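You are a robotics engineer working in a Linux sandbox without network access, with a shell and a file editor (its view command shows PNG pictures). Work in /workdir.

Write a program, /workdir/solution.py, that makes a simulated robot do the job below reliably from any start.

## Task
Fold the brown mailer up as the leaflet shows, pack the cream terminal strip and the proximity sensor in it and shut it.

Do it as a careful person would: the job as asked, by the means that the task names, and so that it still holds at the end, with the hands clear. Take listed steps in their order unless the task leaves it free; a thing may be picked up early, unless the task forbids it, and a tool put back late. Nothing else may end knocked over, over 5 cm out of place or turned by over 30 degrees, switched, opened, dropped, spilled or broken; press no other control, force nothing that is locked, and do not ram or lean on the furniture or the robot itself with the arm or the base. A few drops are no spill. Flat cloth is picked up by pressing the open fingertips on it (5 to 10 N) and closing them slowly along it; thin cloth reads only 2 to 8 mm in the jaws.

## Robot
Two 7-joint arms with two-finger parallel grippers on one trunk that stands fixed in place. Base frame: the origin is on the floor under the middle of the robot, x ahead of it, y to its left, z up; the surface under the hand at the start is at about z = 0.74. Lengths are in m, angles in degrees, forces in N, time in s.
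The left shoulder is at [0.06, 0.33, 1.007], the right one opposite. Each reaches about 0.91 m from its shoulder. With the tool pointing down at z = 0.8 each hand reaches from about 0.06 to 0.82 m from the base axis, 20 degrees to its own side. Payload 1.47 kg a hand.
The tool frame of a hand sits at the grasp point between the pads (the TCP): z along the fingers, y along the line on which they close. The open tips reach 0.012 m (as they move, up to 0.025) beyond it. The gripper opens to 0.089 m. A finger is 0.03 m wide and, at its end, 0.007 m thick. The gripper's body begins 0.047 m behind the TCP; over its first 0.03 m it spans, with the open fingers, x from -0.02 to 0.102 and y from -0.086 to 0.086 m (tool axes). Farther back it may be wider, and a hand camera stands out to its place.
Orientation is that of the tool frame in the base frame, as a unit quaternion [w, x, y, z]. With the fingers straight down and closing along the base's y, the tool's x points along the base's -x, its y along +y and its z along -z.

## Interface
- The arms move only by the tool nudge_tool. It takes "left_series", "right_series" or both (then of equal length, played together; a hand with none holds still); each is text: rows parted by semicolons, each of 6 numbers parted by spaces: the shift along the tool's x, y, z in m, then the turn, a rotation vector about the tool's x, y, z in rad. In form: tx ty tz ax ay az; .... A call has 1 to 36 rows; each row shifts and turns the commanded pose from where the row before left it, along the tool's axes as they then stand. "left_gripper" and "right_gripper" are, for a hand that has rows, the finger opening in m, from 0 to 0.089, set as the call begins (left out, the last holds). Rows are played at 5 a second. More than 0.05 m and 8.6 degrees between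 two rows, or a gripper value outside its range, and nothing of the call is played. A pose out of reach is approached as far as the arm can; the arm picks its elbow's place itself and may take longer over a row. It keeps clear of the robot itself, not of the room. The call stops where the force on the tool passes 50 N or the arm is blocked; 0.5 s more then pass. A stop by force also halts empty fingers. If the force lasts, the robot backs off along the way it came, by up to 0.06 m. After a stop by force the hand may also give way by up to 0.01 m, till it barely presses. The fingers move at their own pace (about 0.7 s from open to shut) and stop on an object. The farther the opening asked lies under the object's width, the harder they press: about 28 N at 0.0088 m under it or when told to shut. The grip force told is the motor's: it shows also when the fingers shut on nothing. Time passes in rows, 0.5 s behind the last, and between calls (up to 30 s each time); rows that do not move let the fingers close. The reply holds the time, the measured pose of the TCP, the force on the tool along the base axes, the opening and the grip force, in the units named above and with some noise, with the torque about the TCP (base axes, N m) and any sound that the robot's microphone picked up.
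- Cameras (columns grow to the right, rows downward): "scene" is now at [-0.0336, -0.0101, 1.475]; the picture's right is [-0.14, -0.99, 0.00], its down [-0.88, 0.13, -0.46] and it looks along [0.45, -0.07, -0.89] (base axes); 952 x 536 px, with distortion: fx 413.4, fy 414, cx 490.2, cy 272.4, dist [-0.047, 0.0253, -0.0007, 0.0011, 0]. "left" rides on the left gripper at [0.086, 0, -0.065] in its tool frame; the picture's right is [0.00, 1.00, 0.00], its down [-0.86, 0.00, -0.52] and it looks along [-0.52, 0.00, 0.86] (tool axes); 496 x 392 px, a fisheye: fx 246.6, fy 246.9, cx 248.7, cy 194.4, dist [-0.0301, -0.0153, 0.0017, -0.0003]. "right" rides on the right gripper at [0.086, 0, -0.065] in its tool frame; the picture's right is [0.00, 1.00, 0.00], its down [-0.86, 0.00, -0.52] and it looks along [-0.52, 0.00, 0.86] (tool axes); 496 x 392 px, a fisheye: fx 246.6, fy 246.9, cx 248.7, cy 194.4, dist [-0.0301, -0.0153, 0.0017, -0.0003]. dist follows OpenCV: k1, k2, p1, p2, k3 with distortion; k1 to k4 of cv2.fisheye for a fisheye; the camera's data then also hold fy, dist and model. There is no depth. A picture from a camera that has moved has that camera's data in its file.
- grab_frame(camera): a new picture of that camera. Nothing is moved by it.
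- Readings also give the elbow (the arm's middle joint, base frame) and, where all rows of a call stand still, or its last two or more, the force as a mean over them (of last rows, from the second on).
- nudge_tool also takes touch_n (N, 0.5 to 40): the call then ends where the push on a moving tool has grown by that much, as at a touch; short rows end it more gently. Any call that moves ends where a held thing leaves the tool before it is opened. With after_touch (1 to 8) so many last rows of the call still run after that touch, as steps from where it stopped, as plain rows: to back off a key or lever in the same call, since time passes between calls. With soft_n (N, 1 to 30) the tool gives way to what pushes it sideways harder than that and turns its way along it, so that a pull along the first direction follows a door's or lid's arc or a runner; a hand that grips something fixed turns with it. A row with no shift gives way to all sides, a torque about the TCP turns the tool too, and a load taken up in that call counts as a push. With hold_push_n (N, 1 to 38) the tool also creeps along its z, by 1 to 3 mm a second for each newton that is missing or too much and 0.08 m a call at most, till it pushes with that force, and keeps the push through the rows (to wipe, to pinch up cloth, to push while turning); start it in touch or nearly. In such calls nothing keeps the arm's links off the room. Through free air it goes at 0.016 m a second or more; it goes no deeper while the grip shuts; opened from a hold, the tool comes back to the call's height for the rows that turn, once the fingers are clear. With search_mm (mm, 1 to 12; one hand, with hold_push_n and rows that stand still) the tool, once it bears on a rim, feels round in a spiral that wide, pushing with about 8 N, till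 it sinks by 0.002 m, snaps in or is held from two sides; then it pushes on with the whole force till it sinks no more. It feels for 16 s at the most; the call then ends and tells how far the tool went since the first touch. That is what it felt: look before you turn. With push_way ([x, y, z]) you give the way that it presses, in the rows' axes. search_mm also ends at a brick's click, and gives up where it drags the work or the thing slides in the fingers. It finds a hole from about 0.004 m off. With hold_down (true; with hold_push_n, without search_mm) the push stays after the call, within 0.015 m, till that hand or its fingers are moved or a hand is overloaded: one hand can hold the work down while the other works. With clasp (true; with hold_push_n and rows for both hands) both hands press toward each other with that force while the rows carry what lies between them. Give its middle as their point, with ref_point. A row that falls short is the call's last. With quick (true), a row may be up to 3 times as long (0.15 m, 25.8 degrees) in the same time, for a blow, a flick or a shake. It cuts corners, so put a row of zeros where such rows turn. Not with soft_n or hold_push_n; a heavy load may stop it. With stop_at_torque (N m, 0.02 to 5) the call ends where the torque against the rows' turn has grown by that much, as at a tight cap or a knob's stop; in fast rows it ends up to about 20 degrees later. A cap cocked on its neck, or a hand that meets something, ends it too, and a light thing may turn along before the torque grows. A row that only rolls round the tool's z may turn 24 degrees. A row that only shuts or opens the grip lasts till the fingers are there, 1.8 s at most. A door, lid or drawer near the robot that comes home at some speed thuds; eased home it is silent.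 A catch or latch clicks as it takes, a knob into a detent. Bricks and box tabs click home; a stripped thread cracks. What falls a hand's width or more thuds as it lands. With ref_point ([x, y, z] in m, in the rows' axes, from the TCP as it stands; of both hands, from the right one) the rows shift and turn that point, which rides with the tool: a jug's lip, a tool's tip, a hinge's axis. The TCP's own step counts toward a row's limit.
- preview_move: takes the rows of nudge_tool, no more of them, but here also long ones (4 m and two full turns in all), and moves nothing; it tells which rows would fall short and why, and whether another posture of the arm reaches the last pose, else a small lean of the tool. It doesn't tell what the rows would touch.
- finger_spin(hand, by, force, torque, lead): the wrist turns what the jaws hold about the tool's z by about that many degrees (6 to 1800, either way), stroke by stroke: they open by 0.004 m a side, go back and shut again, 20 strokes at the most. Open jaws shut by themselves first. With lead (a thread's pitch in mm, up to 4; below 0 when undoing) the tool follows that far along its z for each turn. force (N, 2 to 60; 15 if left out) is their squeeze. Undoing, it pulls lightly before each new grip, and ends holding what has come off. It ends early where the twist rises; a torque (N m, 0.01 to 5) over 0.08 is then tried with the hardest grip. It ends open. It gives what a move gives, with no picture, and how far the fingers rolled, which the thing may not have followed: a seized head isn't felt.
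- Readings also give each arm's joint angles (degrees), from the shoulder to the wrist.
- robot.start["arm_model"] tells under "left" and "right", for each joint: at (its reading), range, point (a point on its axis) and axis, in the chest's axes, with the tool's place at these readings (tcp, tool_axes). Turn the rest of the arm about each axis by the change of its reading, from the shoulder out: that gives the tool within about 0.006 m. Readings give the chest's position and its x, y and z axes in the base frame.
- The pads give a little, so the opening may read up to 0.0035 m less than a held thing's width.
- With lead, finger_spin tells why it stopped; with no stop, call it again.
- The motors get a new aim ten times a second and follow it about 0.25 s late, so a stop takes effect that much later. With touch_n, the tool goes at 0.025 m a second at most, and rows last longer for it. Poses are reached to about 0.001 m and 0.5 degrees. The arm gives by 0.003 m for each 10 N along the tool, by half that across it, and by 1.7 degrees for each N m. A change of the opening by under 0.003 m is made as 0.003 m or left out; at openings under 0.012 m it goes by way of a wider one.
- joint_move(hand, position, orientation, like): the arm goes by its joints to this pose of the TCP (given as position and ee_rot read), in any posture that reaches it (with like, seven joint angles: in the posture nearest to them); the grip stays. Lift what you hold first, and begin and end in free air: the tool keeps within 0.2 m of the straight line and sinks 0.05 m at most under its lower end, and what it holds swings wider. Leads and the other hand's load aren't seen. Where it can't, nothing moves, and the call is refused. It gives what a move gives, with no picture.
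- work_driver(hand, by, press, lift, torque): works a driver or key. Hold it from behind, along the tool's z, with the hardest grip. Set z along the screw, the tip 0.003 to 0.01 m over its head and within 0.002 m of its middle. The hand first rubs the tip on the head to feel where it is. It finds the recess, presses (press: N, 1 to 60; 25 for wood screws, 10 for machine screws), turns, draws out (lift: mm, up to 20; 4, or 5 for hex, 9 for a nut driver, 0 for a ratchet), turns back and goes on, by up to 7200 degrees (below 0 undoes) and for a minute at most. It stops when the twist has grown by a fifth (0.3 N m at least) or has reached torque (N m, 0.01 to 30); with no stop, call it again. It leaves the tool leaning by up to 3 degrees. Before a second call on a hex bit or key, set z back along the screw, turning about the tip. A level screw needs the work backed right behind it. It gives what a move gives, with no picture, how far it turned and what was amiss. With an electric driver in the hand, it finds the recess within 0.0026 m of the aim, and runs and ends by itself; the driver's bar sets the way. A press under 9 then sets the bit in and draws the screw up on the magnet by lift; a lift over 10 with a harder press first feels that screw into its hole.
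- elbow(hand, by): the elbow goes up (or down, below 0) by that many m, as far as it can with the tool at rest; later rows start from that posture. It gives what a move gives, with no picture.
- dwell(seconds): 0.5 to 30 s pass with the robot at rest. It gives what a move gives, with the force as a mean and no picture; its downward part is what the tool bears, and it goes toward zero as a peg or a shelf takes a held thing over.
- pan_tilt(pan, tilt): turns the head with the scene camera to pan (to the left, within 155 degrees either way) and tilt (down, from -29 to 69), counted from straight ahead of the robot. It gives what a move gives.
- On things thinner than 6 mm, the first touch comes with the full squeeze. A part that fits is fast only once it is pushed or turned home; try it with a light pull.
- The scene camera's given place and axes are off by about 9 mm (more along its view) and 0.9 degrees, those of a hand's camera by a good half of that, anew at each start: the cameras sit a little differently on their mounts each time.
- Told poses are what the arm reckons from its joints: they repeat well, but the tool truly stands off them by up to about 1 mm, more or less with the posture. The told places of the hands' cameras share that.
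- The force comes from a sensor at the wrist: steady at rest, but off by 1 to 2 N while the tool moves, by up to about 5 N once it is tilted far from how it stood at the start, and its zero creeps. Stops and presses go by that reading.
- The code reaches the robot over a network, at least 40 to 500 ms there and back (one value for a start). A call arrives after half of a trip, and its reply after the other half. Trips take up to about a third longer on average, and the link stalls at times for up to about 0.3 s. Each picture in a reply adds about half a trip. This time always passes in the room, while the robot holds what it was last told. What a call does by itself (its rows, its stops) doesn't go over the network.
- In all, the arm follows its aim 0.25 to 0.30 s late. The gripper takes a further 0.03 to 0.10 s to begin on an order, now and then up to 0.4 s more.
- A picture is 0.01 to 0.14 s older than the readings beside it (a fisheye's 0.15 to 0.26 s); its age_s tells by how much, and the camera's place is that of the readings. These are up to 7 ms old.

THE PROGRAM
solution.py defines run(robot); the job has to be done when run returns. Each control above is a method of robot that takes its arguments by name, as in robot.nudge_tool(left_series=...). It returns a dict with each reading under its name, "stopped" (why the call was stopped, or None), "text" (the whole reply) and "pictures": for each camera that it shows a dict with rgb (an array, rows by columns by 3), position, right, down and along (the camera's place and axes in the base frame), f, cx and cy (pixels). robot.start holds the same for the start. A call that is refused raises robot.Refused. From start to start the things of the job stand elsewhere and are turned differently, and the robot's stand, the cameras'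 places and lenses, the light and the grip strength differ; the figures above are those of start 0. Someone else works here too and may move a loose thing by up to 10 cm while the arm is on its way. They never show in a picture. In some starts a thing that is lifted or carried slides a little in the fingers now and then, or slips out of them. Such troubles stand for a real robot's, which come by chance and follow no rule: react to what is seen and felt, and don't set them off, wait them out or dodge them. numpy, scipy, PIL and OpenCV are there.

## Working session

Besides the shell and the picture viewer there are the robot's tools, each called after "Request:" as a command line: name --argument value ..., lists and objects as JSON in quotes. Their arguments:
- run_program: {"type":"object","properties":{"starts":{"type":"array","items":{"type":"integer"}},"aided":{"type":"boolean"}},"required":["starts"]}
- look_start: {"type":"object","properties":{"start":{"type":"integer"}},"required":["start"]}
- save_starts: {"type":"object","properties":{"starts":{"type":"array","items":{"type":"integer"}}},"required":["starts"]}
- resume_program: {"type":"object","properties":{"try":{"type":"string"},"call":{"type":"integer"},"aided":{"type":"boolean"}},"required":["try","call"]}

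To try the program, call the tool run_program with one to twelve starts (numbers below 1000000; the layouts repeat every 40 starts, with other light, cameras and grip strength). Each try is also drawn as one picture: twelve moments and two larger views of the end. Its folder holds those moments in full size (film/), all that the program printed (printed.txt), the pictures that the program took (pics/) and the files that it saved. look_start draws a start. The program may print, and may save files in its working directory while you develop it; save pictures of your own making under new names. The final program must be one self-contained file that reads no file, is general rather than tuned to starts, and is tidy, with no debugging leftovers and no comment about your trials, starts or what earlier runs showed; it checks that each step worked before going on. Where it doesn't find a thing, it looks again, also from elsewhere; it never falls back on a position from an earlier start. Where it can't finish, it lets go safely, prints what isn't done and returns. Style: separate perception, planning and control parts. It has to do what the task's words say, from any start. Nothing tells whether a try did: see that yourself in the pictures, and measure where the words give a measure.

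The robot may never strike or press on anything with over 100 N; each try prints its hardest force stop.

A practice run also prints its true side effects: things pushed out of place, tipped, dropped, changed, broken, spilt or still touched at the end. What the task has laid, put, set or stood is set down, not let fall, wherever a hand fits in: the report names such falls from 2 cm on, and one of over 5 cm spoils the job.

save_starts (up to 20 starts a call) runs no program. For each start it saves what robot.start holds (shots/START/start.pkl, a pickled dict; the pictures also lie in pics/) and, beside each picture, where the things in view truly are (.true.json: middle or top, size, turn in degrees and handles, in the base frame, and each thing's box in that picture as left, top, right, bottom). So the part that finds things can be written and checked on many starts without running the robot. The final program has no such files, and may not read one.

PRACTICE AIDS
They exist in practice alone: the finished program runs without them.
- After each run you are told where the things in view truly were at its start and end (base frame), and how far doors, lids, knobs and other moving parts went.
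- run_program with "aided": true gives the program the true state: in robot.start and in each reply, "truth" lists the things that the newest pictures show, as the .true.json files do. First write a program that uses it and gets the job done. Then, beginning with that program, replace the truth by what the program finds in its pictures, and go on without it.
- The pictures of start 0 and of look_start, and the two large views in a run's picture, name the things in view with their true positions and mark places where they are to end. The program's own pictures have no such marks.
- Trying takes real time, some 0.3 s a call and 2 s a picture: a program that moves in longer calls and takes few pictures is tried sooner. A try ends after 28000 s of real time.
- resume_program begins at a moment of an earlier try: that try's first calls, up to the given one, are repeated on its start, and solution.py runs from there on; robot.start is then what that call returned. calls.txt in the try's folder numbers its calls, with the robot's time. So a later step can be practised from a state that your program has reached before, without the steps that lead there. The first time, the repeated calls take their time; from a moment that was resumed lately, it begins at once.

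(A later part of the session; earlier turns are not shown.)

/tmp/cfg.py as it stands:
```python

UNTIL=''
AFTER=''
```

Request:
run_program --starts '[235,228,219,132]'

```text
start 235: the program ran to its end; ended at 950 s after 381 calls; force stops 0; side effects: none; picture: runs/074_start235/film.png
truly, at the start (base frame, m): brown mailer middle [0.315, -0.008, 0.741], turned -104.0 degrees; cream terminal strip middle [0.346, 0.333, 0.748], turned -9.0 degrees; brown mailer inside top [0.319, -0.009, 0.743], turned -104.0 degrees; proximity sensor middle [0.384, -0.321, 0.752], turned -86.0 degrees; brown mailer right lid wing middle [0.458, -0.153, 0.741], turned to 0.0 degrees (shut 90.0, open 0.0); brown mailer left lid wing middle [0.51, 0.051, 0.741], turned to 0.0 degrees (shut 90.0, open 0.0); brown mailer right back ear middle [0.37, -0.14, 0.741], turned to 0.0 degrees (shut 90.0, open 0.0); brown mailer left back ear middle [0.427, 0.082, 0.741], turned to 0.0 degrees (shut 90.0, open 0.0); brown mailer left inner wall middle [0.363, 0.18, 0.741], turned to 0.0 degrees (shut 90.0, open 0.0); brown mailer lid middle [0.484, -0.051, 0.741], turned to -0.0 degrees (shut 90.0, open 0.0); brown mailer left wall top middle [0.354, 0.147, 0.741], turned to 0.0 degrees (shut 90.0, open 0.0); grey t-shirt middle [0.557, 0.467, 0.784], its own corners (two of the hem, then the upper outer ends) [[0.566, 0.373, 0.744], [0.538, 0.478, 0.742], [0.686, 0.387, 0.752], [0.497, 0.398, 0.741]], the middle of its top edge [0.589, 0.578, 0.744], 12% lying open; brown mailer tuck flap middle [0.564, -0.071, 0.741], turned to -0.0 degrees (shut 90.0, open 0.0); brown mailer right inner wall middle [0.267, -0.196, 0.741], turned to 0.0 degrees (shut 90.0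, open 0.0); brown mailer right wall top middle [0.275, -0.163, 0.741], turned to 0.0 degrees (shut 90.0, open 0.0); yellow cloth middle [0.516, -0.479, 0.757], its own corners [[0.617, -0.454, 0.748], [0.596, -0.534, 0.741], [0.464, -0.515, 0.741], [0.467, -0.379, 0.741]], 29% lying open
truly, at the end (base frame, m): grey t-shirt middle [0.557, 0.467, 0.784], its own corners (two of the hem, then the upper outer ends) [[0.566, 0.373, 0.744], [0.538, 0.478, 0.742], [0.686, 0.387, 0.752], [0.497, 0.398, 0.741]], the middle of its top edge [0.589, 0.578, 0.744], 12% lying open; brown mailer left wall top middle [0.388, 0.148, 0.805], turned to 86.9 degrees (shut 90.0, open 0.0); brown mailer right wall top middle [0.435, -0.026, 0.805], turned to 85.2 degrees (shut 90.0, open 0.0); yellow cloth middle [0.516, -0.479, 0.757], its own corners [[0.617, -0.454, 0.748], [0.596, -0.534, 0.741], [0.464, -0.515, 0.741], [0.467, -0.379, 0.741]], 29% lying open; brown mailer left outer wall middle [0.388, 0.151, 0.773], turned to 89.6 degrees (shut 90.0, open 0.0); brown mailer right outer wall middle [0.436, -0.029, 0.773], turned to 89.6 degrees (shut 90.0, open 0.0); brown mailer left inner wall middle [0.389, 0.144, 0.774], turned to 92.4 degrees (shut 90.0, open 0.0); brown mailer right inner wall middle [0.434, -0.023, 0.774], turned to 94.1 degrees (shut 90.0, open 0.0); folded grey t-shirt middle [0.403, 0.731, 0.769], turned -89.0 degrees; brown mailer lid middle [0.412, 0.061, 0.802], turned to 91.4 degrees (shut 90.0, open 0.0); brown mailer back wall middle [0.466, 0.075, 0.773], turned to 91.0 degrees (shut 90.0, open 0.0); brown mailer front wall middle [0.357, 0.046, 0.773], turned to 89.4 degrees (shut 90.0, open 0.0)
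truly, parts that move: brown mailer right lid wing turns from 90 (shut) to 0 (open) degrees: 0 at the start, 0 to 172 on the way, 103.2 at the end; brown mailer left lid wing turns from 90 (shut) to 0 (open) degrees: 0 at the start, -6.1 to 172 on the way, 103.2 at the end; brown mailer right back ear turns from 90 (shut) to 0 (open) degrees: 0 at the start, -5.3 to 134.8 on the way, 89.5 at the end; brown mailer left back ear turns from 90 (shut) to 0 (open) degrees: 0 at the start, -5.3 to 137.4 on the way, 89.5 at the end; brown mailer left inner wall turns from 90 (shut) to 0 (open) degrees: 0 at the start, 0 to 108.5 on the way, 92.4 at the end; brown mailer lid turns from 90 (shut) to 0 (open) degrees: -0 at the start, -1.4 to 91.4 on the way, 91.4 at the end; brown mailer left wall top turns from 90 (shut) to 0 (open) degrees: 0 at the start, 0 to 99.3 on the way, 86.9 at the end; brown mailer tuck flap turns from 90 (shut) to 0 (open) degrees: -0 at the start, -0.5 to 121.6 on the way, 88.1 at the end
The mailer is folded, packed and shut.

start 228: the program ran to its end; ended at 1022 s after 375 calls; force stops 0; side effects: none; picture: runs/074_start228/film.png
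truly, at the start (base frame, m): brown mailer middle [0.372, -0.046, 0.741], turned -70.0 degrees; cream terminal strip middle [0.367, 0.272, 0.748], turned -1.0 degrees; brown mailer inside top [0.376, -0.045, 0.743], turned -70.0 degrees; proximity sensor middle [0.369, -0.369, 0.752], turned -106.0 degrees; brown mailer right wall top middle [0.427, -0.197, 0.741], turned to 0.0 degrees (shut 90.0, open 0.0); brown mailer right outer wall middle [0.415, -0.164, 0.741], turned to -0.0 degrees (shut 90.0, open 0.0); brown mailer right inner wall middle [0.439, -0.229, 0.741], turned to 0.0 degrees (shut 90.0, open 0.0); brown mailer right front ear middle [0.33, -0.184, 0.741], turned to -0.0 degrees (shut 90.0, open 0.0); brown mailer right back ear middle [0.493, -0.125, 0.741], turned to 0.0 degrees (shut 90.0, open 0.0); brown mailer left back ear middle [0.414, 0.091, 0.741], turned to 0.0 degrees (shut 90.0, open 0.0); brown mailer left outer wall middle [0.329, 0.071, 0.741], turned to -0.0 degrees (shut 90.0, open 0.0); brown mailer left wall top middle [0.317, 0.104, 0.741], turned to 0.0 degrees (shut 90.0, open 0.0); brown mailer front wall middle [0.29, -0.077, 0.741], turned to 0.0 degrees (shut 90.0, open 0.0); brown mailer left inner wall middle [0.305, 0.136, 0.741], turned to 0.0 degrees (shut 90.0, open 0.0); brown mailer back wall middle [0.455, -0.016, 0.741], turned to -0.0 degrees (shut 90.0, open 0.0); brown mailer right lid wing middle [0.573, -0.085, 0.741], turned to 0.0 degrees (shut 90.0, open 0.0)
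truly, at the end (base frame, m): grey t-shirt middle [0.557, 0.467, 0.784], its own corners (two of the hem, then the upper outer ends) [[0.566, 0.373, 0.744], [0.538, 0.478, 0.742], [0.686, 0.387, 0.752], [0.497, 0.398, 0.741]], the middle of its top edge [0.589, 0.578, 0.744], 12% lying open; yellow cloth middle [0.516, -0.479, 0.757], its own corners [[0.617, -0.454, 0.748], [0.596, -0.534, 0.741], [0.464, -0.515, 0.741], [0.467, -0.379, 0.741]], 29% lying open; brown mailer left wall top middle [0.405, 0.107, 0.805], turned to 88.6 degrees (shut 90.0, open 0.0); brown mailer right wall top middle [0.419, -0.073, 0.805], turned to 87.1 degrees (shut 90.0, open 0.0); brown mailer left outer wall middle [0.405, 0.11, 0.773], turned to 89.6 degrees (shut 90.0, open 0.0); brown mailer right outer wall middle [0.419, -0.077, 0.773], turned to 89.6 degrees (shut 90.0, open 0.0); brown mailer left inner wall middle [0.405, 0.103, 0.774], turned to 90.7 degrees (shut 90.0, open 0.0); brown mailer left lid wing middle [0.407, 0.093, 0.78], turned to 103.2 degrees (shut 90.0, open 0.0); brown mailer right inner wall middle [0.419, -0.07, 0.774], turned to 92.2 degrees (shut 90.0, open 0.0); brown mailer lid middle [0.412, 0.017, 0.802], turned to 91.4 degrees (shut 90.0, open 0.0)
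truly, parts that move: brown mailer right wall top turns from 90 (shut) to 0 (open) degrees: 0 at the start, 0 to 98.6 on the way, 87.1 at the end; brown mailer right outer wall turns from 90 (shut) to 0 (open) degrees: -0 at the start, -0 to 90.4 on the way, 89.6 at the end; brown mailer right inner wall turns from 90 (shut) to 0 (open) degrees: 0 at the start, 0 to 109.6 on the way, 92.2 at the end; brown mailer right front ear turns from 90 (shut) to 0 (open) degrees: -0 at the start, -12.9 to 142.8 on the way, 89.5 at the end; brown mailer right back ear turns from 90 (shut) to 0 (open) degrees: 0 at the start, -4.9 to 132.7 on the way, 89.5 at the end; brown mailer left back ear turns from 90 (shut) to 0 (open) degrees: 0 at the start, -4.9 to 138.7 on the way, 89.5 at the end; brown mailer left outer wall turns from 90 (shut) to 0 (open) degrees: -0 at the start, -0 to 90.4 on the way, 89.6 at the end; brown mailer left wall top turns from 90 (shut) to 0 (open) degrees: 0 at the start, 0 to 99.6 on the way, 88.6 at the end
The mailer is folded, packed and shut.

start 219: the program ran to its end; ended at 889 s after 380 calls; force stops 0; side effects: none; picture: runs/074_start219/film.png
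truly, at the start (base frame, m): brown mailer middle [0.425, -0.171, 0.741], turned -114.0 degrees; cream terminal strip middle [0.427, 0.243, 0.748], turned -163.0 degrees; brown mailer inside top [0.428, -0.172, 0.743], turned -114.0 degrees; proximity sensor middle [0.414, -0.428, 0.752], turned -109.0 degrees; yellow cloth middle [0.566, -0.579, 0.757], its own corners [[0.667, -0.554, 0.748], [0.647, -0.634, 0.741], [0.514, -0.615, 0.741], [0.517, -0.479, 0.741]], 29% lying open; brown mailer left front ear middle [0.393, -0.03, 0.741], turned to -0.0 degrees (shut 90.0, open 0.0); brown mailer right back ear middle [0.456, -0.311, 0.741], turned to 0.0 degrees (shut 90.0, open 0.0); brown mailer right inner wall middle [0.344, -0.348, 0.741], turned to 0.0 degrees (shut 90.0, open 0.0); brown mailer right lid wing middle [0.54, -0.339, 0.741], turned to 0.0 degrees (shut 90.0, open 0.0); brown mailer right wall top middle [0.359, -0.316, 0.741], turned to 0.0 degrees (shut 90.0, open 0.0); brown mailer left inner wall middle [0.505, 0.006, 0.741], turned to 0.0 degrees (shut 90.0, open 0.0); brown mailer left wall top middle [0.491, -0.025, 0.741], turned to 0.0 degrees (shut 90.0, open 0.0); brown mailer left outer wall middle [0.476, -0.057, 0.741], turned to -0.0 degrees (shut 90.0, open 0.0); brown mailer right outer wall middle [0.373, -0.285, 0.741], turned to -0.0 degrees (shut 90.0, open 0.0); brown mailer front wall middle [0.345, -0.135, 0.741], turned to 0.0 degrees (shut 90.0, open 0.0); brown mailer lid middle [0.584, -0.243, 0.741], turned to -0.0 degrees (shut 90.0, open 0.0)
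truly, at the end (base frame, m): brown mailer middle [0.457, -0.027, 0.741], turned -83.0 degrees; grey t-shirt middle [0.607, 0.367, 0.784], its own corners (two of the hem, then the upper outer ends) [[0.616, 0.273, 0.744], [0.588, 0.378, 0.742], [0.736, 0.287, 0.752], [0.547, 0.298, 0.741]], the middle of its top edge [0.639, 0.478, 0.744], 12% lying open; brown mailer left wall top middle [0.446, 0.063, 0.805], turned to 84.3 degrees (shut 90.0, open 0.0); brown mailer right wall top middle [0.468, -0.116, 0.805], turned to 86.4 degrees (shut 90.0, open 0.0); brown mailer left outer wall middle [0.446, 0.066, 0.773], turned to 89.6 degrees (shut 90.0, open 0.0); brown mailer left inner wall middle [0.447, 0.059, 0.774], turned to 95.0 degrees (shut 90.0, open 0.0); brown mailer right outer wall middle [0.469, -0.12, 0.773], turned to 89.6 degrees (shut 90.0, open 0.0); brown mailer left lid wing middle [0.449, 0.049, 0.78], turned to 103.2 degrees (shut 90.0, open 0.0); brown mailer right inner wall middle [0.468, -0.113, 0.774], turned to 93.0 degrees (shut 90.0, open 0.0); yellow cloth middle [0.566, -0.579, 0.757], its own corners [[0.667, -0.554, 0.748], [0.647, -0.634, 0.741], [0.514, -0.615, 0.741], [0.517, -0.479, 0.741]], 29% lying open; folded grey t-shirt middle [0.453, 0.631, 0.769], turned -89.0 degrees; brown mailer lid middle [0.458, -0.027, 0.802], turned to 91.5 degrees (shut 90.0, open 0.0); folded grey t-shirt middle [0.459, 0.638, 0.75], turned -91.0 degrees; brown mailer front wall middle [0.401, -0.034, 0.773], turned to 89.4 degrees (shut 90.0, open 0.0)
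truly, parts that move: brown mailer left front ear turns from 90 (shut) to 0 (open) degrees: -0 at the start, -12 to 145.4 on the way, 89.5 at the end; brown mailer right back ear turns from 90 (shut) to 0 (open) degrees: 0 at the start, -5.5 to 139.6 on the way, 89.5 at the end; brown mailer right inner wall turns from 90 (shut) to 0 (open) degrees: 0 at the start, 0 to 109.8 on the way, 93 at the end; brown mailer right lid wing turns from 90 (shut) to 0 (open) degrees: 0 at the start, -6.5 to 172 on the way, 103.2 at the end; brown mailer right wall top turns from 90 (shut) to 0 (open) degrees: 0 at the start, 0 to 99.6 on the way, 86.4 at the end; brown mailer left inner wall turns from 90 (shut) to 0 (open) degrees: 0 at the start, 0 to 109.7 on the way, 95 at the end; brown mailer left wall top turns from 90 (shut) to 0 (open) degrees: 0 at the start, 0 to 99.2 on the way, 84.3 at the end; brown mailer left outer wall turns from 90 (shut) to 0 (open) degrees: -0 at the start, -0 to 90.4 on the way, 89.6 at the end
The mailer is folded, packed and shut.

start 132: the program ran to its end; ended at 908 s after 375 calls; force stops 0; side effects: none; picture: runs/074_start132/film.png
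truly, at the start (base frame, m): brown mailer middle [0.48, -0.134, 0.741], turned -112.0 degrees; cream terminal strip middle [0.434, 0.256, 0.748], turned 53.0 degrees; brown mailer inside top [0.484, -0.136, 0.743], turned -112.0 degrees; proximity sensor middle [0.437, -0.441, 0.752], turned -106.0 degrees; brown mailer right inner wall middle [0.407, -0.314, 0.741], turned to 0.0 degrees (shut 90.0, open 0.0); brown mailer right wall top middle [0.42, -0.283, 0.741], turned to 0.0 degrees (shut 90.0, open 0.0); brown mailer right outer wall middle [0.433, -0.25, 0.741], turned to -0.0 degrees (shut 90.0, open 0.0); brown mailer right back ear middle [0.517, -0.274, 0.741], turned to 0.0 degrees (shut 90.0, open 0.0); brown mailer right lid wing middle [0.603, -0.298, 0.741], turned to 0.0 degrees (shut 90.0, open 0.0); brown mailer right front ear middle [0.356, -0.209, 0.741], turned to -0.0 degrees (shut 90.0, open 0.0); brown mailer left front ear middle [0.443, 0.005, 0.741], turned to -0.0 degrees (shut 90.0, open 0.0); yellow cloth middle [0.616, -0.58, 0.757], its own corners [[0.717, -0.554, 0.748], [0.696, -0.635, 0.741], [0.564, -0.615, 0.741], [0.567, -0.479, 0.741]], 29% lying open; brown mailer back wall middle [0.562, -0.167, 0.741], turned to -0.0 degrees (shut 90.0, open 0.0); brown mailer left wall top middle [0.54, 0.014, 0.741], turned to 0.0 degrees (shut 90.0, open 0.0); brown mailer left outer wall middle [0.527, -0.019, 0.741], turned to -0.0 degrees (shut 90.0, open 0.0); brown mailer front wall middle [0.399, -0.102, 0.741], turned to 0.0 degrees (shut 90.0, open 0.0)
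truly, at the end (base frame, m): brown mailer middle [0.464, -0.027, 0.741], turned -84.0 degrees; brown mailer left wall top middle [0.455, 0.063, 0.805], turned to 85.3 degrees (shut 90.0, open 0.0); grey t-shirt middle [0.657, 0.367, 0.784], its own corners (two of the hem, then the upper outer ends) [[0.666, 0.273, 0.744], [0.638, 0.377, 0.742], [0.786, 0.286, 0.752], [0.598, 0.298, 0.741]], the middle of its top edge [0.69, 0.477, 0.744], 12% lying open; brown mailer right wall top middle [0.473, -0.117, 0.805], turned to 84.7 degrees (shut 90.0, open 0.0); brown mailer left outer wall middle [0.454, 0.066, 0.773], turned to 89.6 degrees (shut 90.0, open 0.0); brown mailer right outer wall middle [0.473, -0.12, 0.773], turned to 89.6 degrees (shut 90.0, open 0.0); brown mailer left inner wall middle [0.455, 0.059, 0.774], turned to 94.0 degrees (shut 90.0, open 0.0); brown mailer left lid wing middle [0.457, 0.05, 0.78], turned to 103.2 degrees (shut 90.0, open 0.0); brown mailer right inner wall middle [0.473, -0.113, 0.774], turned to 94.6 degrees (shut 90.0, open 0.0); yellow cloth middle [0.616, -0.58, 0.757], its own corners [[0.717, -0.554, 0.748], [0.696, -0.635, 0.741], [0.564, -0.615, 0.741], [0.567, -0.479, 0.741]], 29% lying open; folded grey t-shirt middle [0.504, 0.631, 0.769], turned -89.0 degrees; brown mailer lid middle [0.464, -0.027, 0.802], turned to 91.5 degrees (shut 90.0, open 0.0); brown mailer front wall middle [0.407, -0.033, 0.773], turned to 89.4 degrees (shut 90.0, open 0.0); brown mailer tuck flap middle [0.41, -0.032, 0.772], turned to 88.1 degrees (shut 90.0, open 0.0)
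truly, parts that move: brown mailer right inner wall turns from 90 (shut) to 0 (open) degrees: 0 at the start, 0 to 109.6 on the way, 94.6 at the end; brown mailer right wall top turns from 90 (shut) to 0 (open) degrees: 0 at the start, 0 to 99.4 on the way, 84.7 at the end; brown mailer right outer wall turns from 90 (shut) to 0 (open) degrees: -0 at the start, -0 to 90.4 on the way, 89.6 at the end; brown mailer right back ear turns from 90 (shut) to 0 (open) degrees: 0 at the start, -4.6 to 139.7 on the way, 89.5 at the end; brown mailer right lid wing turns from 90 (shut) to 0 (open) degrees: 0 at the start, -5.9 to 172 on the way, 103.2 at the end; brown mailer right front ear turns from 90 (shut) to 0 (open) degrees: -0 at the start, -12.6 to 147.3 on the way, 89.5 at the end; brown mailer left front ear turns from 90 (shut) to 0 (open) degrees: -0 at the start, -12.6 to 142.4 on the way, 89.5 at the end; brown mailer back wall turns from 90 (shut) to 0 (open) degrees: -0 at the start, -0 to 137.8 on the way, 90.9 at the end
The mailer is folded, packed and shut.
```

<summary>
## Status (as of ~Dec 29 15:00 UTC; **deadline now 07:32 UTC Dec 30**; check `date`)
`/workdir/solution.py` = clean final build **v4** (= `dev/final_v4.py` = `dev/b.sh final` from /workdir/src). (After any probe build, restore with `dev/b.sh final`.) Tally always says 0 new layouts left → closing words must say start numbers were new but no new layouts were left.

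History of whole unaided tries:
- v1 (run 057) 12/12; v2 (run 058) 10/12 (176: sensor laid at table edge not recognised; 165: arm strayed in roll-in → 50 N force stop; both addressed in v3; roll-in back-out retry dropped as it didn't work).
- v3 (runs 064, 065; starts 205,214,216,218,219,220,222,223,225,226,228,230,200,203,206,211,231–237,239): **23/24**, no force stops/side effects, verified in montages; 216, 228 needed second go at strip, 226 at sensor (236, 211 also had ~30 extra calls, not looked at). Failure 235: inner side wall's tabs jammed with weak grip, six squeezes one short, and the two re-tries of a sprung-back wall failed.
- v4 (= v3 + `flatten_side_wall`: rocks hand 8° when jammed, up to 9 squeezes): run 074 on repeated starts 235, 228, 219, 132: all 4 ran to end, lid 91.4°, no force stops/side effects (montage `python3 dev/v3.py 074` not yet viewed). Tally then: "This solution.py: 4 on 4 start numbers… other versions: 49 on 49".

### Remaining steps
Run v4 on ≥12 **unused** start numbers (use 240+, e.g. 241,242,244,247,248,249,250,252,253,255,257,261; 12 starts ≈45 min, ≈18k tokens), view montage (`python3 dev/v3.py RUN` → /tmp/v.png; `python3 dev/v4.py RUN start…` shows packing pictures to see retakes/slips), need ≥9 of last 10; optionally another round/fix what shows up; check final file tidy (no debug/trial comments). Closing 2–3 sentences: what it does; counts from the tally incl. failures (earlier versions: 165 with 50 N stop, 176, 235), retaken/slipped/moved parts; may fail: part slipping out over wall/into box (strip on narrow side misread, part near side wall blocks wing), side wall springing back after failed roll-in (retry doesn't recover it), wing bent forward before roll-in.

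```bash
cd /workdir; ls; cmp solution.py dev/final_v4.py && echo same; wc -l solution.py; cat dev/v3.py; cat dev/v4.py; cat dev/b.sh
```

```text
__pycache__
dev
pics
runs
shots
solution.py
src
start0
v
same
1900 solution.py
import sys,glob,cv2,numpy as np
tiles=[]
for d in sorted(glob.glob(f'runs/{sys.argv[1]}_start*'),key=lambda d:int(d.split('start')[1])):
    hands=sorted(f for f in glob.glob(d+'/pics/*.png') if 'scene' not in f)
    a=cv2.imread(hands[-5])[20:300,108:388]; b=cv2.imread(hands[-1]); b=cv2.resize(b[30:330,98:398],(280,280))
    t=np.hstack([a,b]); t=(255*(t/255)**.7).astype(np.uint8); t=cv2.resize(t,None,fx=.9,fy=.9,interpolation=cv2.INTER_AREA)
    cv2.putText(t,d.split('start')[1],(5,20),0,.7,(0,255,255),2); tiles.append(t)
while len(tiles)%3: tiles.append(tiles[0]*0)
cv2.imwrite('/tmp/v.png',np.vstack([np.hstack(tiles[i:i+3]) for i in range(0,len(tiles),3)]))
import sys,glob,cv2,numpy as np,os
rows=[]
for s in sys.argv[2:]:
    d=f'runs/{sys.argv[1]}_start{s}'
    hands=sorted(f for f in glob.glob(d+'/pics/*.png') if 'scene' not in f)[8:-4]
    t=[]
    for f in hands[:10]:
        a=cv2.resize(cv2.imread(f)[:,52:444],(160,160),interpolation=cv2.INTER_AREA); a=(255*(a/255)**.7).astype(np.uint8)
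        cv2.putText(a,s+' '+os.path.basename(f)[:5],(3,14),0,.45,(0,255,255),1); t.append(a)
    while len(t)<10: t.append(t[0]*0)
    rows.append(np.hstack(t))
cv2.imwrite('/tmp/v.png',np.vstack(rows))
#!/bin/bash
# b.sh final | b.sh [until] [run after]
cd /workdir
if [ "$1" = final ]; then cat src/[a-z]_*.py > solution.py; else
python3 - "$@" <<'PY' > /tmp/cfg.py
import sys,pickle,base64
a=sys.argv[1:]+['']*3
print('\nUNTIL=%r\nAFTER=%r'%(a[0],a[2]))
if a[2]:
    model,st=pickle.load(open('runs/%s/states.pkl'%a[1],'rb'))
    print('STATE=%r'%base64.b64encode(pickle.dumps((model,st[a[2]])))); print('resume at call',st[a[2]][0],file=sys.stderr)
PY
cat src/[a-z]_*.py /tmp/cfg.py dev/hook.py > solution.py; fi
python3 -m py_compile solution.py
```

`solution.py` is still the clean v4 build, so I'll run it unaided on twelve start numbers I haven't used.

Request:
run_program --starts '[241,242,244,247,248,249,250,252,253,255,257,261]' --aided false

```text
start 241: the program ran to its end; ended at 961 s after 373 calls; force stops 0; side effects: none; picture: runs/075_start241/film.png
truly, at the start (base frame, m): brown mailer middle [0.361, -0.122, 0.741], turned -111.0 degrees; cream terminal strip middle [0.342, 0.205, 0.748], turned 163.0 degrees; brown mailer inside top [0.365, -0.124, 0.743], turned -111.0 degrees; proximity sensor middle [0.346, -0.423, 0.752], turned -68.0 degrees; brown mailer left inner wall middle [0.429, 0.06, 0.741], turned to 0.0 degrees (shut 90.0, open 0.0); brown mailer left wall top middle [0.417, 0.027, 0.741], turned to 0.0 degrees (shut 90.0, open 0.0); brown mailer left outer wall middle [0.405, -0.005, 0.741], turned to -0.0 degrees (shut 90.0, open 0.0); brown mailer left back ear middle [0.483, -0.045, 0.741], turned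 to 0.0 degrees (shut 90.0, open 0.0); brown mailer left front ear middle [0.321, 0.016, 0.741], turned to -0.0 degrees (shut 90.0, open 0.0); brown mailer left lid wing middle [0.562, -0.085, 0.741], turned to 0.0 degrees (shut 90.0, open 0.0); brown mailer back wall middle [0.444, -0.153, 0.741], turned to -0.0 degrees (shut 90.0, open 0.0); brown mailer right lid wing middle [0.488, -0.282, 0.741], turned to 0.0 degrees (shut 90.0, open 0.0); brown mailer front wall middle [0.279, -0.091, 0.741], turned to 0.0 degrees (shut 90.0, open 0.0); brown mailer right back ear middle [0.402, -0.26, 0.741], turned to 0.0 degrees (shut 90.0, open 0.0); yellow cloth middle [0.516, -0.579, 0.757], its own corners [[0.617, -0.554, 0.748], [0.597, -0.634, 0.741], [0.464, -0.615, 0.741], [0.467, -0.479, 0.741]], 29% lying open; brown mailer right inner wall middle [0.293, -0.304, 0.741], turned to 0.0 degrees (shut 90.0, open 0.0)
truly, at the end (base frame, m): grey t-shirt middle [0.557, 0.367, 0.784], its own corners (two of the hem, then the upper outer ends) [[0.566, 0.273, 0.744], [0.538, 0.378, 0.742], [0.686, 0.287, 0.752], [0.497, 0.298, 0.741]], the middle of its top edge [0.589, 0.478, 0.744], 12% lying open; brown mailer left wall top middle [0.438, 0.034, 0.804], turned to 90.9 degrees (shut 90.0, open 0.0); yellow cloth middle [0.516, -0.579, 0.757], its own corners [[0.617, -0.554, 0.748], [0.597, -0.634, 0.741], [0.464, -0.615, 0.741], [0.467, -0.479, 0.741]], 29% lying open; brown mailer right wall top middle [0.44, -0.146, 0.805], turned to 84.1 degrees (shut 90.0, open 0.0); brown mailer left outer wall middle [0.438, 0.037, 0.773], turned to 89.6 degrees (shut 90.0, open 0.0); brown mailer right outer wall middle [0.44, -0.15, 0.773], turned to 89.6 degrees (shut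 90.0, open 0.0); brown mailer left inner wall middle [0.438, 0.03, 0.773], turned to 88.4 degrees (shut 90.0, open 0.0); brown mailer right inner wall middle [0.44, -0.142, 0.774], turned to 95.2 degrees (shut 90.0, open 0.0); brown mailer lid middle [0.439, -0.056, 0.802], turned to 91.4 degrees (shut 90.0, open 0.0); folded grey t-shirt middle [0.403, 0.631, 0.769], turned -89.0 degrees
truly, parts that move: brown mailer left inner wall turns from 90 (shut) to 0 (open) degrees: 0 at the start, 0 to 109.2 on the way, 88.4 at the end; brown mailer left wall top turns from 90 (shut) to 0 (open) degrees: 0 at the start, 0 to 98.8 on the way, 90.9 at the end; brown mailer left outer wall turns from 90 (shut) to 0 (open) degrees: -0 at the start, -0 to 90.4 on the way, 89.6 at the end; brown mailer left back ear turns from 90 (shut) to 0 (open) degrees: 0 at the start, -2.8 to 135.7 on the way, 89.5 at the end; brown mailer left front ear turns from 90 (shut) to 0 (open) degrees: -0 at the start, -12.3 to 141.5 on the way, 89.5 at the end; brown mailer left lid wing turns from 90 (shut) to 0 (open) degrees: 0 at the start, 0 to 172 on the way, 103.2 at the end; brown mailer back wall turns from 90 (shut) to 0 (open) degrees: -0 at the start, -0 to 136.5 on the way, 91 at the end; brown mailer right lid wing turns from 90 (shut) to 0 (open) degrees: 0 at the start, -3.8 to 172 on the way, 103.2 at the end
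The mailer is folded, packed and shut.

start 242: the program ran to its end; ended at 923 s after 370 calls; force stops 0; side effects: none; picture: runs/075_start242/film.png
truly, at the start (base frame, m): brown mailer middle [0.376, -0.091, 0.741], turned -64.0 degrees; cream terminal strip middle [0.376, 0.298, 0.748], turned 144.0 degrees; brown mailer inside top [0.379, -0.089, 0.743], turned -64.0 degrees; proximity sensor middle [0.341, -0.375, 0.752], turned -83.0 degrees; brown mailer left lid wing middle [0.486, 0.081, 0.741], turned to 0.0 degrees (shut 90.0, open 0.0); brown mailer tuck flap middle [0.606, 0.023, 0.741], turned to -0.0 degrees (shut 90.0, open 0.0); brown mailer lid middle [0.532, -0.013, 0.741], turned to -0.0 degrees (shut 90.0, open 0.0); brown mailer left back ear middle [0.402, 0.051, 0.741], turned to 0.0 degrees (shut 90.0, open 0.0); mailer leaflet middle [0.787, 0.012, 0.873], turned -75.0 degrees; brown mailer back wall middle [0.455, -0.052, 0.741], turned to -0.0 degrees (shut 90.0, open 0.0); brown mailer right front ear middle [0.349, -0.232, 0.741], turned to -0.0 degrees (shut 90.0, open 0.0); grey t-shirt middle [0.557, 0.417, 0.784], its own corners (two of the hem, then the upper outer ends) [[0.566, 0.323, 0.744], [0.538, 0.428, 0.742], [0.686, 0.337, 0.752], [0.497, 0.348, 0.741]], the middle of its top edge [0.589, 0.528, 0.744], 12% lying open; brown mailer right wall top middle [0.447, -0.234, 0.741], turned to 0.0 degrees (shut 90.0, open 0.0); brown mailer right outer wall middle [0.431, -0.203, 0.741], turned to -0.0 degrees (shut 90.0, open 0.0); brown mailer right inner wall middle [0.462, -0.265, 0.741], turned to 0.0 degrees (shut 90.0, open 0.0); brown mailer right lid wing middle [0.579, -0.107, 0.741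], turned to 0.0 degrees (shut 90.0, open 0.0)
truly, at the end (base frame, m): grey t-shirt middle [0.557, 0.417, 0.784], its own corners (two of the hem, then the upper outer ends) [[0.566, 0.323, 0.744], [0.538, 0.428, 0.742], [0.686, 0.337, 0.752], [0.497, 0.348, 0.741]], the middle of its top edge [0.589, 0.528, 0.744], 12% lying open; brown mailer right wall top middle [0.427, -0.073, 0.805], turned to 90.0 degrees (shut 90.0, open 0.0); brown mailer left wall top middle [0.391, 0.104, 0.805], turned to 89.7 degrees (shut 90.0, open 0.0); yellow cloth middle [0.516, -0.529, 0.757], its own corners [[0.617, -0.504, 0.748], [0.597, -0.584, 0.741], [0.464, -0.565, 0.741], [0.467, -0.429, 0.741]], 29% lying open; brown mailer right outer wall middle [0.428, -0.076, 0.773], turned to 89.6 degrees (shut 90.0, open 0.0); brown mailer right inner wall middle [0.426, -0.069, 0.774], turned to 89.3 degrees (shut 90.0, open 0.0); brown mailer left outer wall middle [0.39, 0.107, 0.773], turned to 89.6 degrees (shut 90.0, open 0.0); brown mailer left inner wall middle [0.392, 0.1, 0.774], turned to 89.6 degrees (shut 90.0, open 0.0); folded grey t-shirt middle [0.403, 0.681, 0.769], turned -89.0 degrees; brown mailer lid middle [0.41, 0.016, 0.802], turned to 91.5 degrees (shut 90.0, open 0.0); brown mailer front wall middle [0.353, 0.004, 0.773], turned to 89.4 degrees (shut 90.0, open 0.0); folded grey t-shirt middle [0.409, 0.688, 0.75], turned -91.0 degrees; brown mailer back wall middle [0.464, 0.027, 0.773], turned to 90.9 degrees (shut 90.0, open 0.0)
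truly, parts that move: brown mailer left lid wing turns from 90 (shut) to 0 (open) degrees: 0 at the start, 0 to 172 on the way, 103.2 at the end; brown mailer tuck flap turns from 90 (shut) to 0 (open) degrees: -0 at the start, -0 to 122.3 on the way, 88.1 at the end; brown mailer lid turns from 90 (shut) to 0 (open) degrees: -0 at the start, -1.5 to 91.5 on the way, 91.5 at the end; brown mailer left back ear turns from 90 (shut) to 0 (open) degrees: 0 at the start, -3.7 to 136.3 on the way, 89.5 at the end; brown mailer back wall turns from 90 (shut) to 0 (open) degrees: -0 at the start, -0 to 137.2 on the way, 90.9 at the end; brown mailer right front ear turns from 90 (shut) to 0 (open) degrees: -0 at the start, -12 to 146.2 on the way, 89.5 at the end; brown mailer right wall top turns from 90 (shut) to 0 (open) degrees: 0 at the start, 0 to 99 on the way, 90 at the end; brown mailer right outer wall turns from 90 (shut) to 0 (open) degrees: -0 at the start, -0 to 90.4 on the way, 89.6 at the end
The mailer is folded, packed and shut.

start 244: the program ran to its end; ended at 993 s after 372 calls; force stops 0; side effects: none; picture: runs/075_start244/film.png
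truly, at the start (base frame, m): brown mailer middle [0.568, -0.058, 0.741], turned -89.0 degrees; cream terminal strip middle [0.608, 0.336, 0.748], turned -148.0 degrees; brown mailer inside top [0.572, -0.058, 0.743], turned -89.0 degrees; proximity sensor middle [0.62, -0.351, 0.752], turned -97.0 degrees; brown mailer left front ear middle [0.479, 0.054, 0.741], turned to -0.0 degrees (shut 90.0, open 0.0); brown mailer left inner wall middle [0.564, 0.136, 0.741], turned to 0.0 degrees (shut 90.0, open 0.0); brown mailer left wall top middle [0.564, 0.101, 0.741], turned to 0.0 degrees (shut 90.0, open 0.0); brown mailer left outer wall middle [0.565, 0.067, 0.741], turned to -0.0 degrees (shut 90.0, open 0.0); brown mailer front wall middle [0.481, -0.061, 0.741], turned to 0.0 degrees (shut 90.0, open 0.0); brown mailer right front ear middle [0.485, -0.175, 0.741], turned to -0.0 degrees (shut 90.0, open 0.0); brown mailer left back ear middle [0.652, 0.059, 0.741], turned to 0.0 degrees (shut 90.0, open 0.0); brown mailer right wall top middle [0.572, -0.218, 0.741], turned to 0.0 degrees (shut 90.0, open 0.0); brown mailer right outer wall middle [0.571, -0.183, 0.741], turned to -0.0 degrees (shut 90.0, open 0.0); brown mailer right inner wall middle [0.573, -0.253, 0.741], turned to 0.0 degrees (shut 90.0, open 0.0); brown mailer back wall middle [0.656, -0.056, 0.741], turned to -0.0 degrees (shut 90.0, open 0.0); brown mailer left lid wing middle [0.74, 0.051, 0.741], turned to 0.0 degrees (shut 90.0, open 0.0)
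truly, at the end (base frame, m): brown mailer left wall top middle [0.492, 0.09, 0.805], turned to 80.7 degrees (shut 90.0, open 0.0); brown mailer right wall top middle [0.514, -0.089, 0.805], turned to 83.5 degrees (shut 90.0, open 0.0); brown mailer left outer wall middle [0.491, 0.093, 0.773], turned to 89.6 degrees (shut 90.0, open 0.0); brown mailer left inner wall middle [0.492, 0.086, 0.775], turned to 98.5 degrees (shut 90.0, open 0.0); brown mailer right outer wall middle [0.515, -0.092, 0.773], turned to 89.6 degrees (shut 90.0, open 0.0); brown mailer right inner wall middle [0.514, -0.085, 0.774], turned to 95.9 degrees (shut 90.0, open 0.0); brown mailer lid middle [0.504, 0.001, 0.802], turned to 91.4 degrees (shut 90.0, open 0.0); brown mailer front wall middle [0.447, -0.007, 0.773], turned to 89.4 degrees (shut 90.0, open 0.0)
truly, parts that move: brown mailer left front ear turns from 90 (shut) to 0 (open) degrees: -0 at the start, -12.7 to 145.8 on the way, 89.5 at the end; brown mailer left inner wall turns from 90 (shut) to 0 (open) degrees: 0 at the start, 0 to 109.4 on the way, 98.5 at the end; brown mailer left wall top turns from 90 (shut) to 0 (open) degrees: 0 at the start, 0 to 99.2 on the way, 80.7 at the end; brown mailer left outer wall turns from 90 (shut) to 0 (open) degrees: -0 at the start, -0 to 90.4 on the way, 89.6 at the end; brown mailer front wall turns from 90 (shut) to 0 (open) degrees: 0 at the start, 0 to 142.5 on the way, 89.4 at the end; brown mailer right front ear turns from 90 (shut) to 0 (open) degrees: -0 at the start, -12.7 to 148.8 on the way, 89.5 at the end; brown mailer left back ear turns from 90 (shut) to 0 (open) degrees: 0 at the start, -4.3 to 135.2 on the way, 89.5 at the end; brown mailer right wall top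 turns from 90 (shut) to 0 (open) degrees: 0 at the start, 0 to 99.1 on the way, 83.5 at the end
The mailer is folded, packed and shut.

start 247: the program ran to its end; ended at 899 s after 372 calls; force stops 0; side effects: none; picture: runs/075_start247/film.png
truly, at the start (base frame, m): brown mailer middle [0.429, -0.163, 0.741], turned -93.0 degrees; cream terminal strip middle [0.403, 0.159, 0.748], turned -169.0 degrees; brown mailer inside top [0.433, -0.163, 0.743], turned -93.0 degrees; proximity sensor middle [0.395, -0.49, 0.752], turned -80.0 degrees; brown mailer left wall top middle [0.437, -0.003, 0.741], turned to 0.0 degrees (shut 90.0, open 0.0); brown mailer left inner wall middle [0.439, 0.031, 0.741], turned to 0.0 degrees (shut 90.0, open 0.0); brown mailer left outer wall middle [0.435, -0.038, 0.741], turned to -0.0 degrees (shut 90.0, open 0.0); brown mailer left back ear middle [0.521, -0.052, 0.741], turned to 0.0 degrees (shut 90.0, open 0.0); brown mailer left front ear middle [0.348, -0.044, 0.741], turned to -0.0 degrees (shut 90.0, open 0.0); brown mailer left lid wing middle [0.609, -0.066, 0.741], turned to 0.0 degrees (shut 90.0, open 0.0); brown mailer back wall middle [0.517, -0.167, 0.741], turned to -0.0 degrees (shut 90.0, open 0.0); brown mailer front wall middle [0.342, -0.159, 0.741], turned to 0.0 degrees (shut 90.0, open 0.0); brown mailer lid middle [0.603, -0.171, 0.741], turned to -0.0 degrees (shut 90.0, open 0.0); brown mailer tuck flap middle [0.686, -0.175, 0.741], turned to -0.0 degrees (shut 90.0, open 0.0); brown mailer right back ear middle [0.51, -0.282, 0.741], turned to 0.0 degrees (shut 90.0, open 0.0); brown mailer right outer wall middle [0.423, -0.288, 0.741], turned to -0.0 degrees (shut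 90.0, open 0.0)
truly, at the end (base frame, m): brown mailer middle [0.447, -0.101, 0.741], turned -83.0 degrees; grey t-shirt middle [0.607, 0.317, 0.784], its own corners (two of the hem, then the upper outer ends) [[0.616, 0.223, 0.744], [0.588, 0.328, 0.742], [0.736, 0.237, 0.752], [0.547, 0.248, 0.741]], the middle of its top edge [0.639, 0.428, 0.744], 12% lying open; brown mailer right wall top middle [0.457, -0.19, 0.805], turned to 87.4 degrees (shut 90.0, open 0.0); brown mailer left wall top middle [0.436, -0.011, 0.805], turned to 88.7 degrees (shut 90.0, open 0.0); yellow cloth middle [0.566, -0.629, 0.757], its own corners [[0.667, -0.604, 0.748], [0.647, -0.684, 0.741], [0.514, -0.665, 0.741], [0.517, -0.529, 0.741]], 29% lying open; brown mailer right outer wall middle [0.457, -0.194, 0.773], turned to 89.6 degrees (shut 90.0, open 0.0); brown mailer right inner wall middle [0.457, -0.187, 0.774], turned to 91.9 degrees (shut 90.0, open 0.0); brown mailer left outer wall middle [0.436, -0.008, 0.773], turned to 89.6 degrees (shut 90.0, open 0.0); brown mailer left inner wall middle [0.437, -0.015, 0.774], turned to 90.7 degrees (shut 90.0, open 0.0); folded grey t-shirt middle [0.453, 0.581, 0.769], turned -89.0 degrees; brown mailer lid middle [0.447, -0.101, 0.802], turned to 91.5 degrees (shut 90.0, open 0.0); brown mailer front wall middle [0.39, -0.107, 0.773], turned to 89.4 degrees (shut 90.0, open 0.0); brown mailer tuck flap middle [0.393, -0.107, 0.772], turned to 88.1 degrees (shut 90.0, open 0.0)
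truly, parts that move: brown mailer left wall top turns from 90 (shut) to 0 (open) degrees: 0 at the start, 0 to 99.1 on the way, 88.7 at the end; brown mailer left inner wall turns from 90 (shut) to 0 (open) degrees: 0 at the start, 0 to 109.3 on the way, 90.7 at the end; brown mailer left outer wall turns from 90 (shut) to 0 (open) degrees: -0 at the start, -0 to 90.4 on the way, 89.6 at the end; brown mailer left back ear turns from 90 (shut) to 0 (open) degrees: 0 at the start, -4 to 135.7 on the way, 89.5 at the end; brown mailer left front ear turns from 90 (shut) to 0 (open) degrees: -0 at the start, -12.6 to 147.3 on the way, 89.5 at the end; brown mailer left lid wing turns from 90 (shut) to 0 (open) degrees: 0 at the start, -7.2 to 172 on the way, 103.2 at the end; brown mailer back wall turns from 90 (shut) to 0 (open) degrees: -0 at the start, -0 to 137.4 on the way, 90.9 at the end; brown mailer front wall turns from 90 (shut) to 0 (open) degrees: 0 at the start, 0 to 142.4 on the way, 89.4 at the end
The mailer is folded, packed and shut.

start 248: the program ran to its end; ended at 963 s after 372 calls; force stops 0; side effects: none; picture: runs/075_start248/film.png
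truly, at the start (base frame, m): brown mailer middle [0.312, -0.092, 0.741], turned -99.0 degrees; cream terminal strip middle [0.382, 0.216, 0.748], turned -102.0 degrees; brown mailer inside top [0.316, -0.093, 0.743], turned -99.0 degrees; proximity sensor middle [0.372, -0.416, 0.752], turned -61.0 degrees; brown mailer left back ear middle [0.415, 0.008, 0.741], turned to 0.0 degrees (shut 90.0, open 0.0); brown mailer left wall top middle [0.336, 0.066, 0.741], turned to 0.0 degrees (shut 90.0, open 0.0); brown mailer left outer wall middle [0.331, 0.031, 0.741], turned to -0.0 degrees (shut 90.0, open 0.0); brown mailer left inner wall middle [0.341, 0.099, 0.741], turned to 0.0 degrees (shut 90.0, open 0.0); brown mailer right back ear middle [0.381, -0.219, 0.741], turned to 0.0 degrees (shut 90.0, open 0.0); brown mailer right wall top middle [0.288, -0.251, 0.741], turned to 0.0 degrees (shut 90.0, open 0.0); brown mailer right inner wall middle [0.283, -0.284, 0.741], turned to 0.0 degrees (shut 90.0, open 0.0); brown mailer left lid wing middle [0.501, -0.015, 0.741], turned to 0.0 degrees (shut 90.0, open 0.0); brown mailer right outer wall middle [0.293, -0.216, 0.741], turned to -0.0 degrees (shut 90.0, open 0.0); brown mailer right lid wing middle [0.469, -0.223, 0.741], turned to 0.0 degrees (shut 90.0, open 0.0); brown mailer left front ear middle [0.244, 0.034, 0.741], turned to -0.0 degrees (shut 90.0, open 0.0); brown mailer back wall middle [0.399, -0.106, 0.741], turned to -0.0 degrees (shut 90.0, open 0.0)
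truly, at the end (base frame, m): yellow cloth middle [0.516, -0.529, 0.757], its own corners [[0.617, -0.504, 0.748], [0.597, -0.584, 0.741], [0.464, -0.565, 0.741], [0.467, -0.429, 0.741]], 29% lying open; grey t-shirt middle [0.557, 0.417, 0.784], its own corners (two of the hem, then the upper outer ends) [[0.566, 0.323, 0.744], [0.538, 0.428, 0.742], [0.686, 0.337, 0.752], [0.497, 0.348, 0.741]], the middle of its top edge [0.589, 0.528, 0.744], 12% lying open; brown mailer right wall top middle [0.425, -0.166, 0.805], turned to 82.4 degrees (shut 90.0, open 0.0); brown mailer left wall top middle [0.424, 0.014, 0.805], turned to 83.4 degrees (shut 90.0, open 0.0); brown mailer right outer wall middle [0.425, -0.169, 0.773], turned to 89.6 degrees (shut 90.0, open 0.0); brown mailer left outer wall middle [0.424, 0.018, 0.773], turned to 89.6 degrees (shut 90.0, open 0.0); brown mailer right inner wall middle [0.425, -0.162, 0.774], turned to 96.9 degrees (shut 90.0, open 0.0); brown mailer left inner wall middle [0.424, 0.01, 0.774], turned to 95.9 degrees (shut 90.0, open 0.0); brown mailer lid middle [0.425, -0.076, 0.802], turned to 91.5 degrees (shut 90.0, open 0.0)
truly, parts that move: brown mailer left back ear turns from 90 (shut) to 0 (open) degrees: 0 at the start, -4.6 to 135.4 on the way, 89.5 at the end; brown mailer left wall top turns from 90 (shut) to 0 (open) degrees: 0 at the start, 0 to 99 on the way, 83.4 at the end; brown mailer left outer wall turns from 90 (shut) to 0 (open) degrees: -0 at the start, -0 to 90.4 on the way, 89.6 at the end; brown mailer left inner wall turns from 90 (shut) to 0 (open) degrees: 0 at the start, 0 to 109.3 on the way, 95.9 at the end; brown mailer right back ear turns from 90 (shut) to 0 (open) degrees: 0 at the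 start, -4.6 to 140.3 on the way, 89.5 at the end; brown mailer right wall top turns from 90 (shut) to 0 (open) degrees: 0 at the start, 0 to 99.6 on the way, 82.4 at the end; brown mailer right inner wall turns from 90 (shut) to 0 (open) degrees: 0 at the start, 0 to 109.4 on the way, 96.9 at the end; brown mailer left lid wing turns from 90 (shut) to 0 (open) degrees: 0 at the start, 0 to 172 on the way, 103.2 at the end
The mailer is folded, packed and shut.

start 249: the program ran to its end; ended at 940 s after 381 calls; force stops 0; side effects: none; picture: runs/075_start249/film.png
truly, at the start (base frame, m): brown mailer middle [0.347, -0.18, 0.741], turned -106.0 degrees; cream terminal strip middle [0.372, 0.151, 0.748], turned -88.0 degrees; brown mailer inside top [0.351, -0.181, 0.743], turned -106.0 degrees; proximity sensor middle [0.363, -0.47, 0.752], turned -68.0 degrees; brown mailer left wall top middle [0.391, -0.026, 0.741], turned to 0.0 degrees (shut 90.0, open 0.0); brown mailer left outer wall middle [0.381, -0.059, 0.741], turned to -0.0 degrees (shut 90.0, open 0.0); brown mailer left inner wall middle [0.4, 0.007, 0.741], turned to 0.0 degrees (shut 90.0, open 0.0); brown mailer left back ear middle [0.462, -0.093, 0.741], turned to 0.0 degrees (shut 90.0, open 0.0); brown mailer right back ear middle [0.399, -0.314, 0.741], turned to 0.0 degrees (shut 90.0, open 0.0); brown mailer left front ear middle [0.295, -0.045, 0.741], turned to -0.0 degrees (shut 90.0, open 0.0); brown mailer right inner wall middle [0.294, -0.366, 0.741], turned to 0.0 degrees (shut 90.0, open 0.0); brown mailer right wall top middle [0.303, -0.333, 0.741], turned to 0.0 degrees (shut 90.0, open 0.0); brown mailer right outer wall middle [0.313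, -0.3, 0.741], turned to -0.0 degrees (shut 90.0, open 0.0); brown mailer right lid wing middle [0.486, -0.329, 0.741], turned to 0.0 degrees (shut 90.0, open 0.0); brown mailer back wall middle [0.432, -0.204, 0.741], turned to -0.0 degrees (shut 90.0, open 0.0); brown mailer front wall middle [0.263, -0.155, 0.741], turned to 0.0 degrees (shut 90.0, open 0.0)
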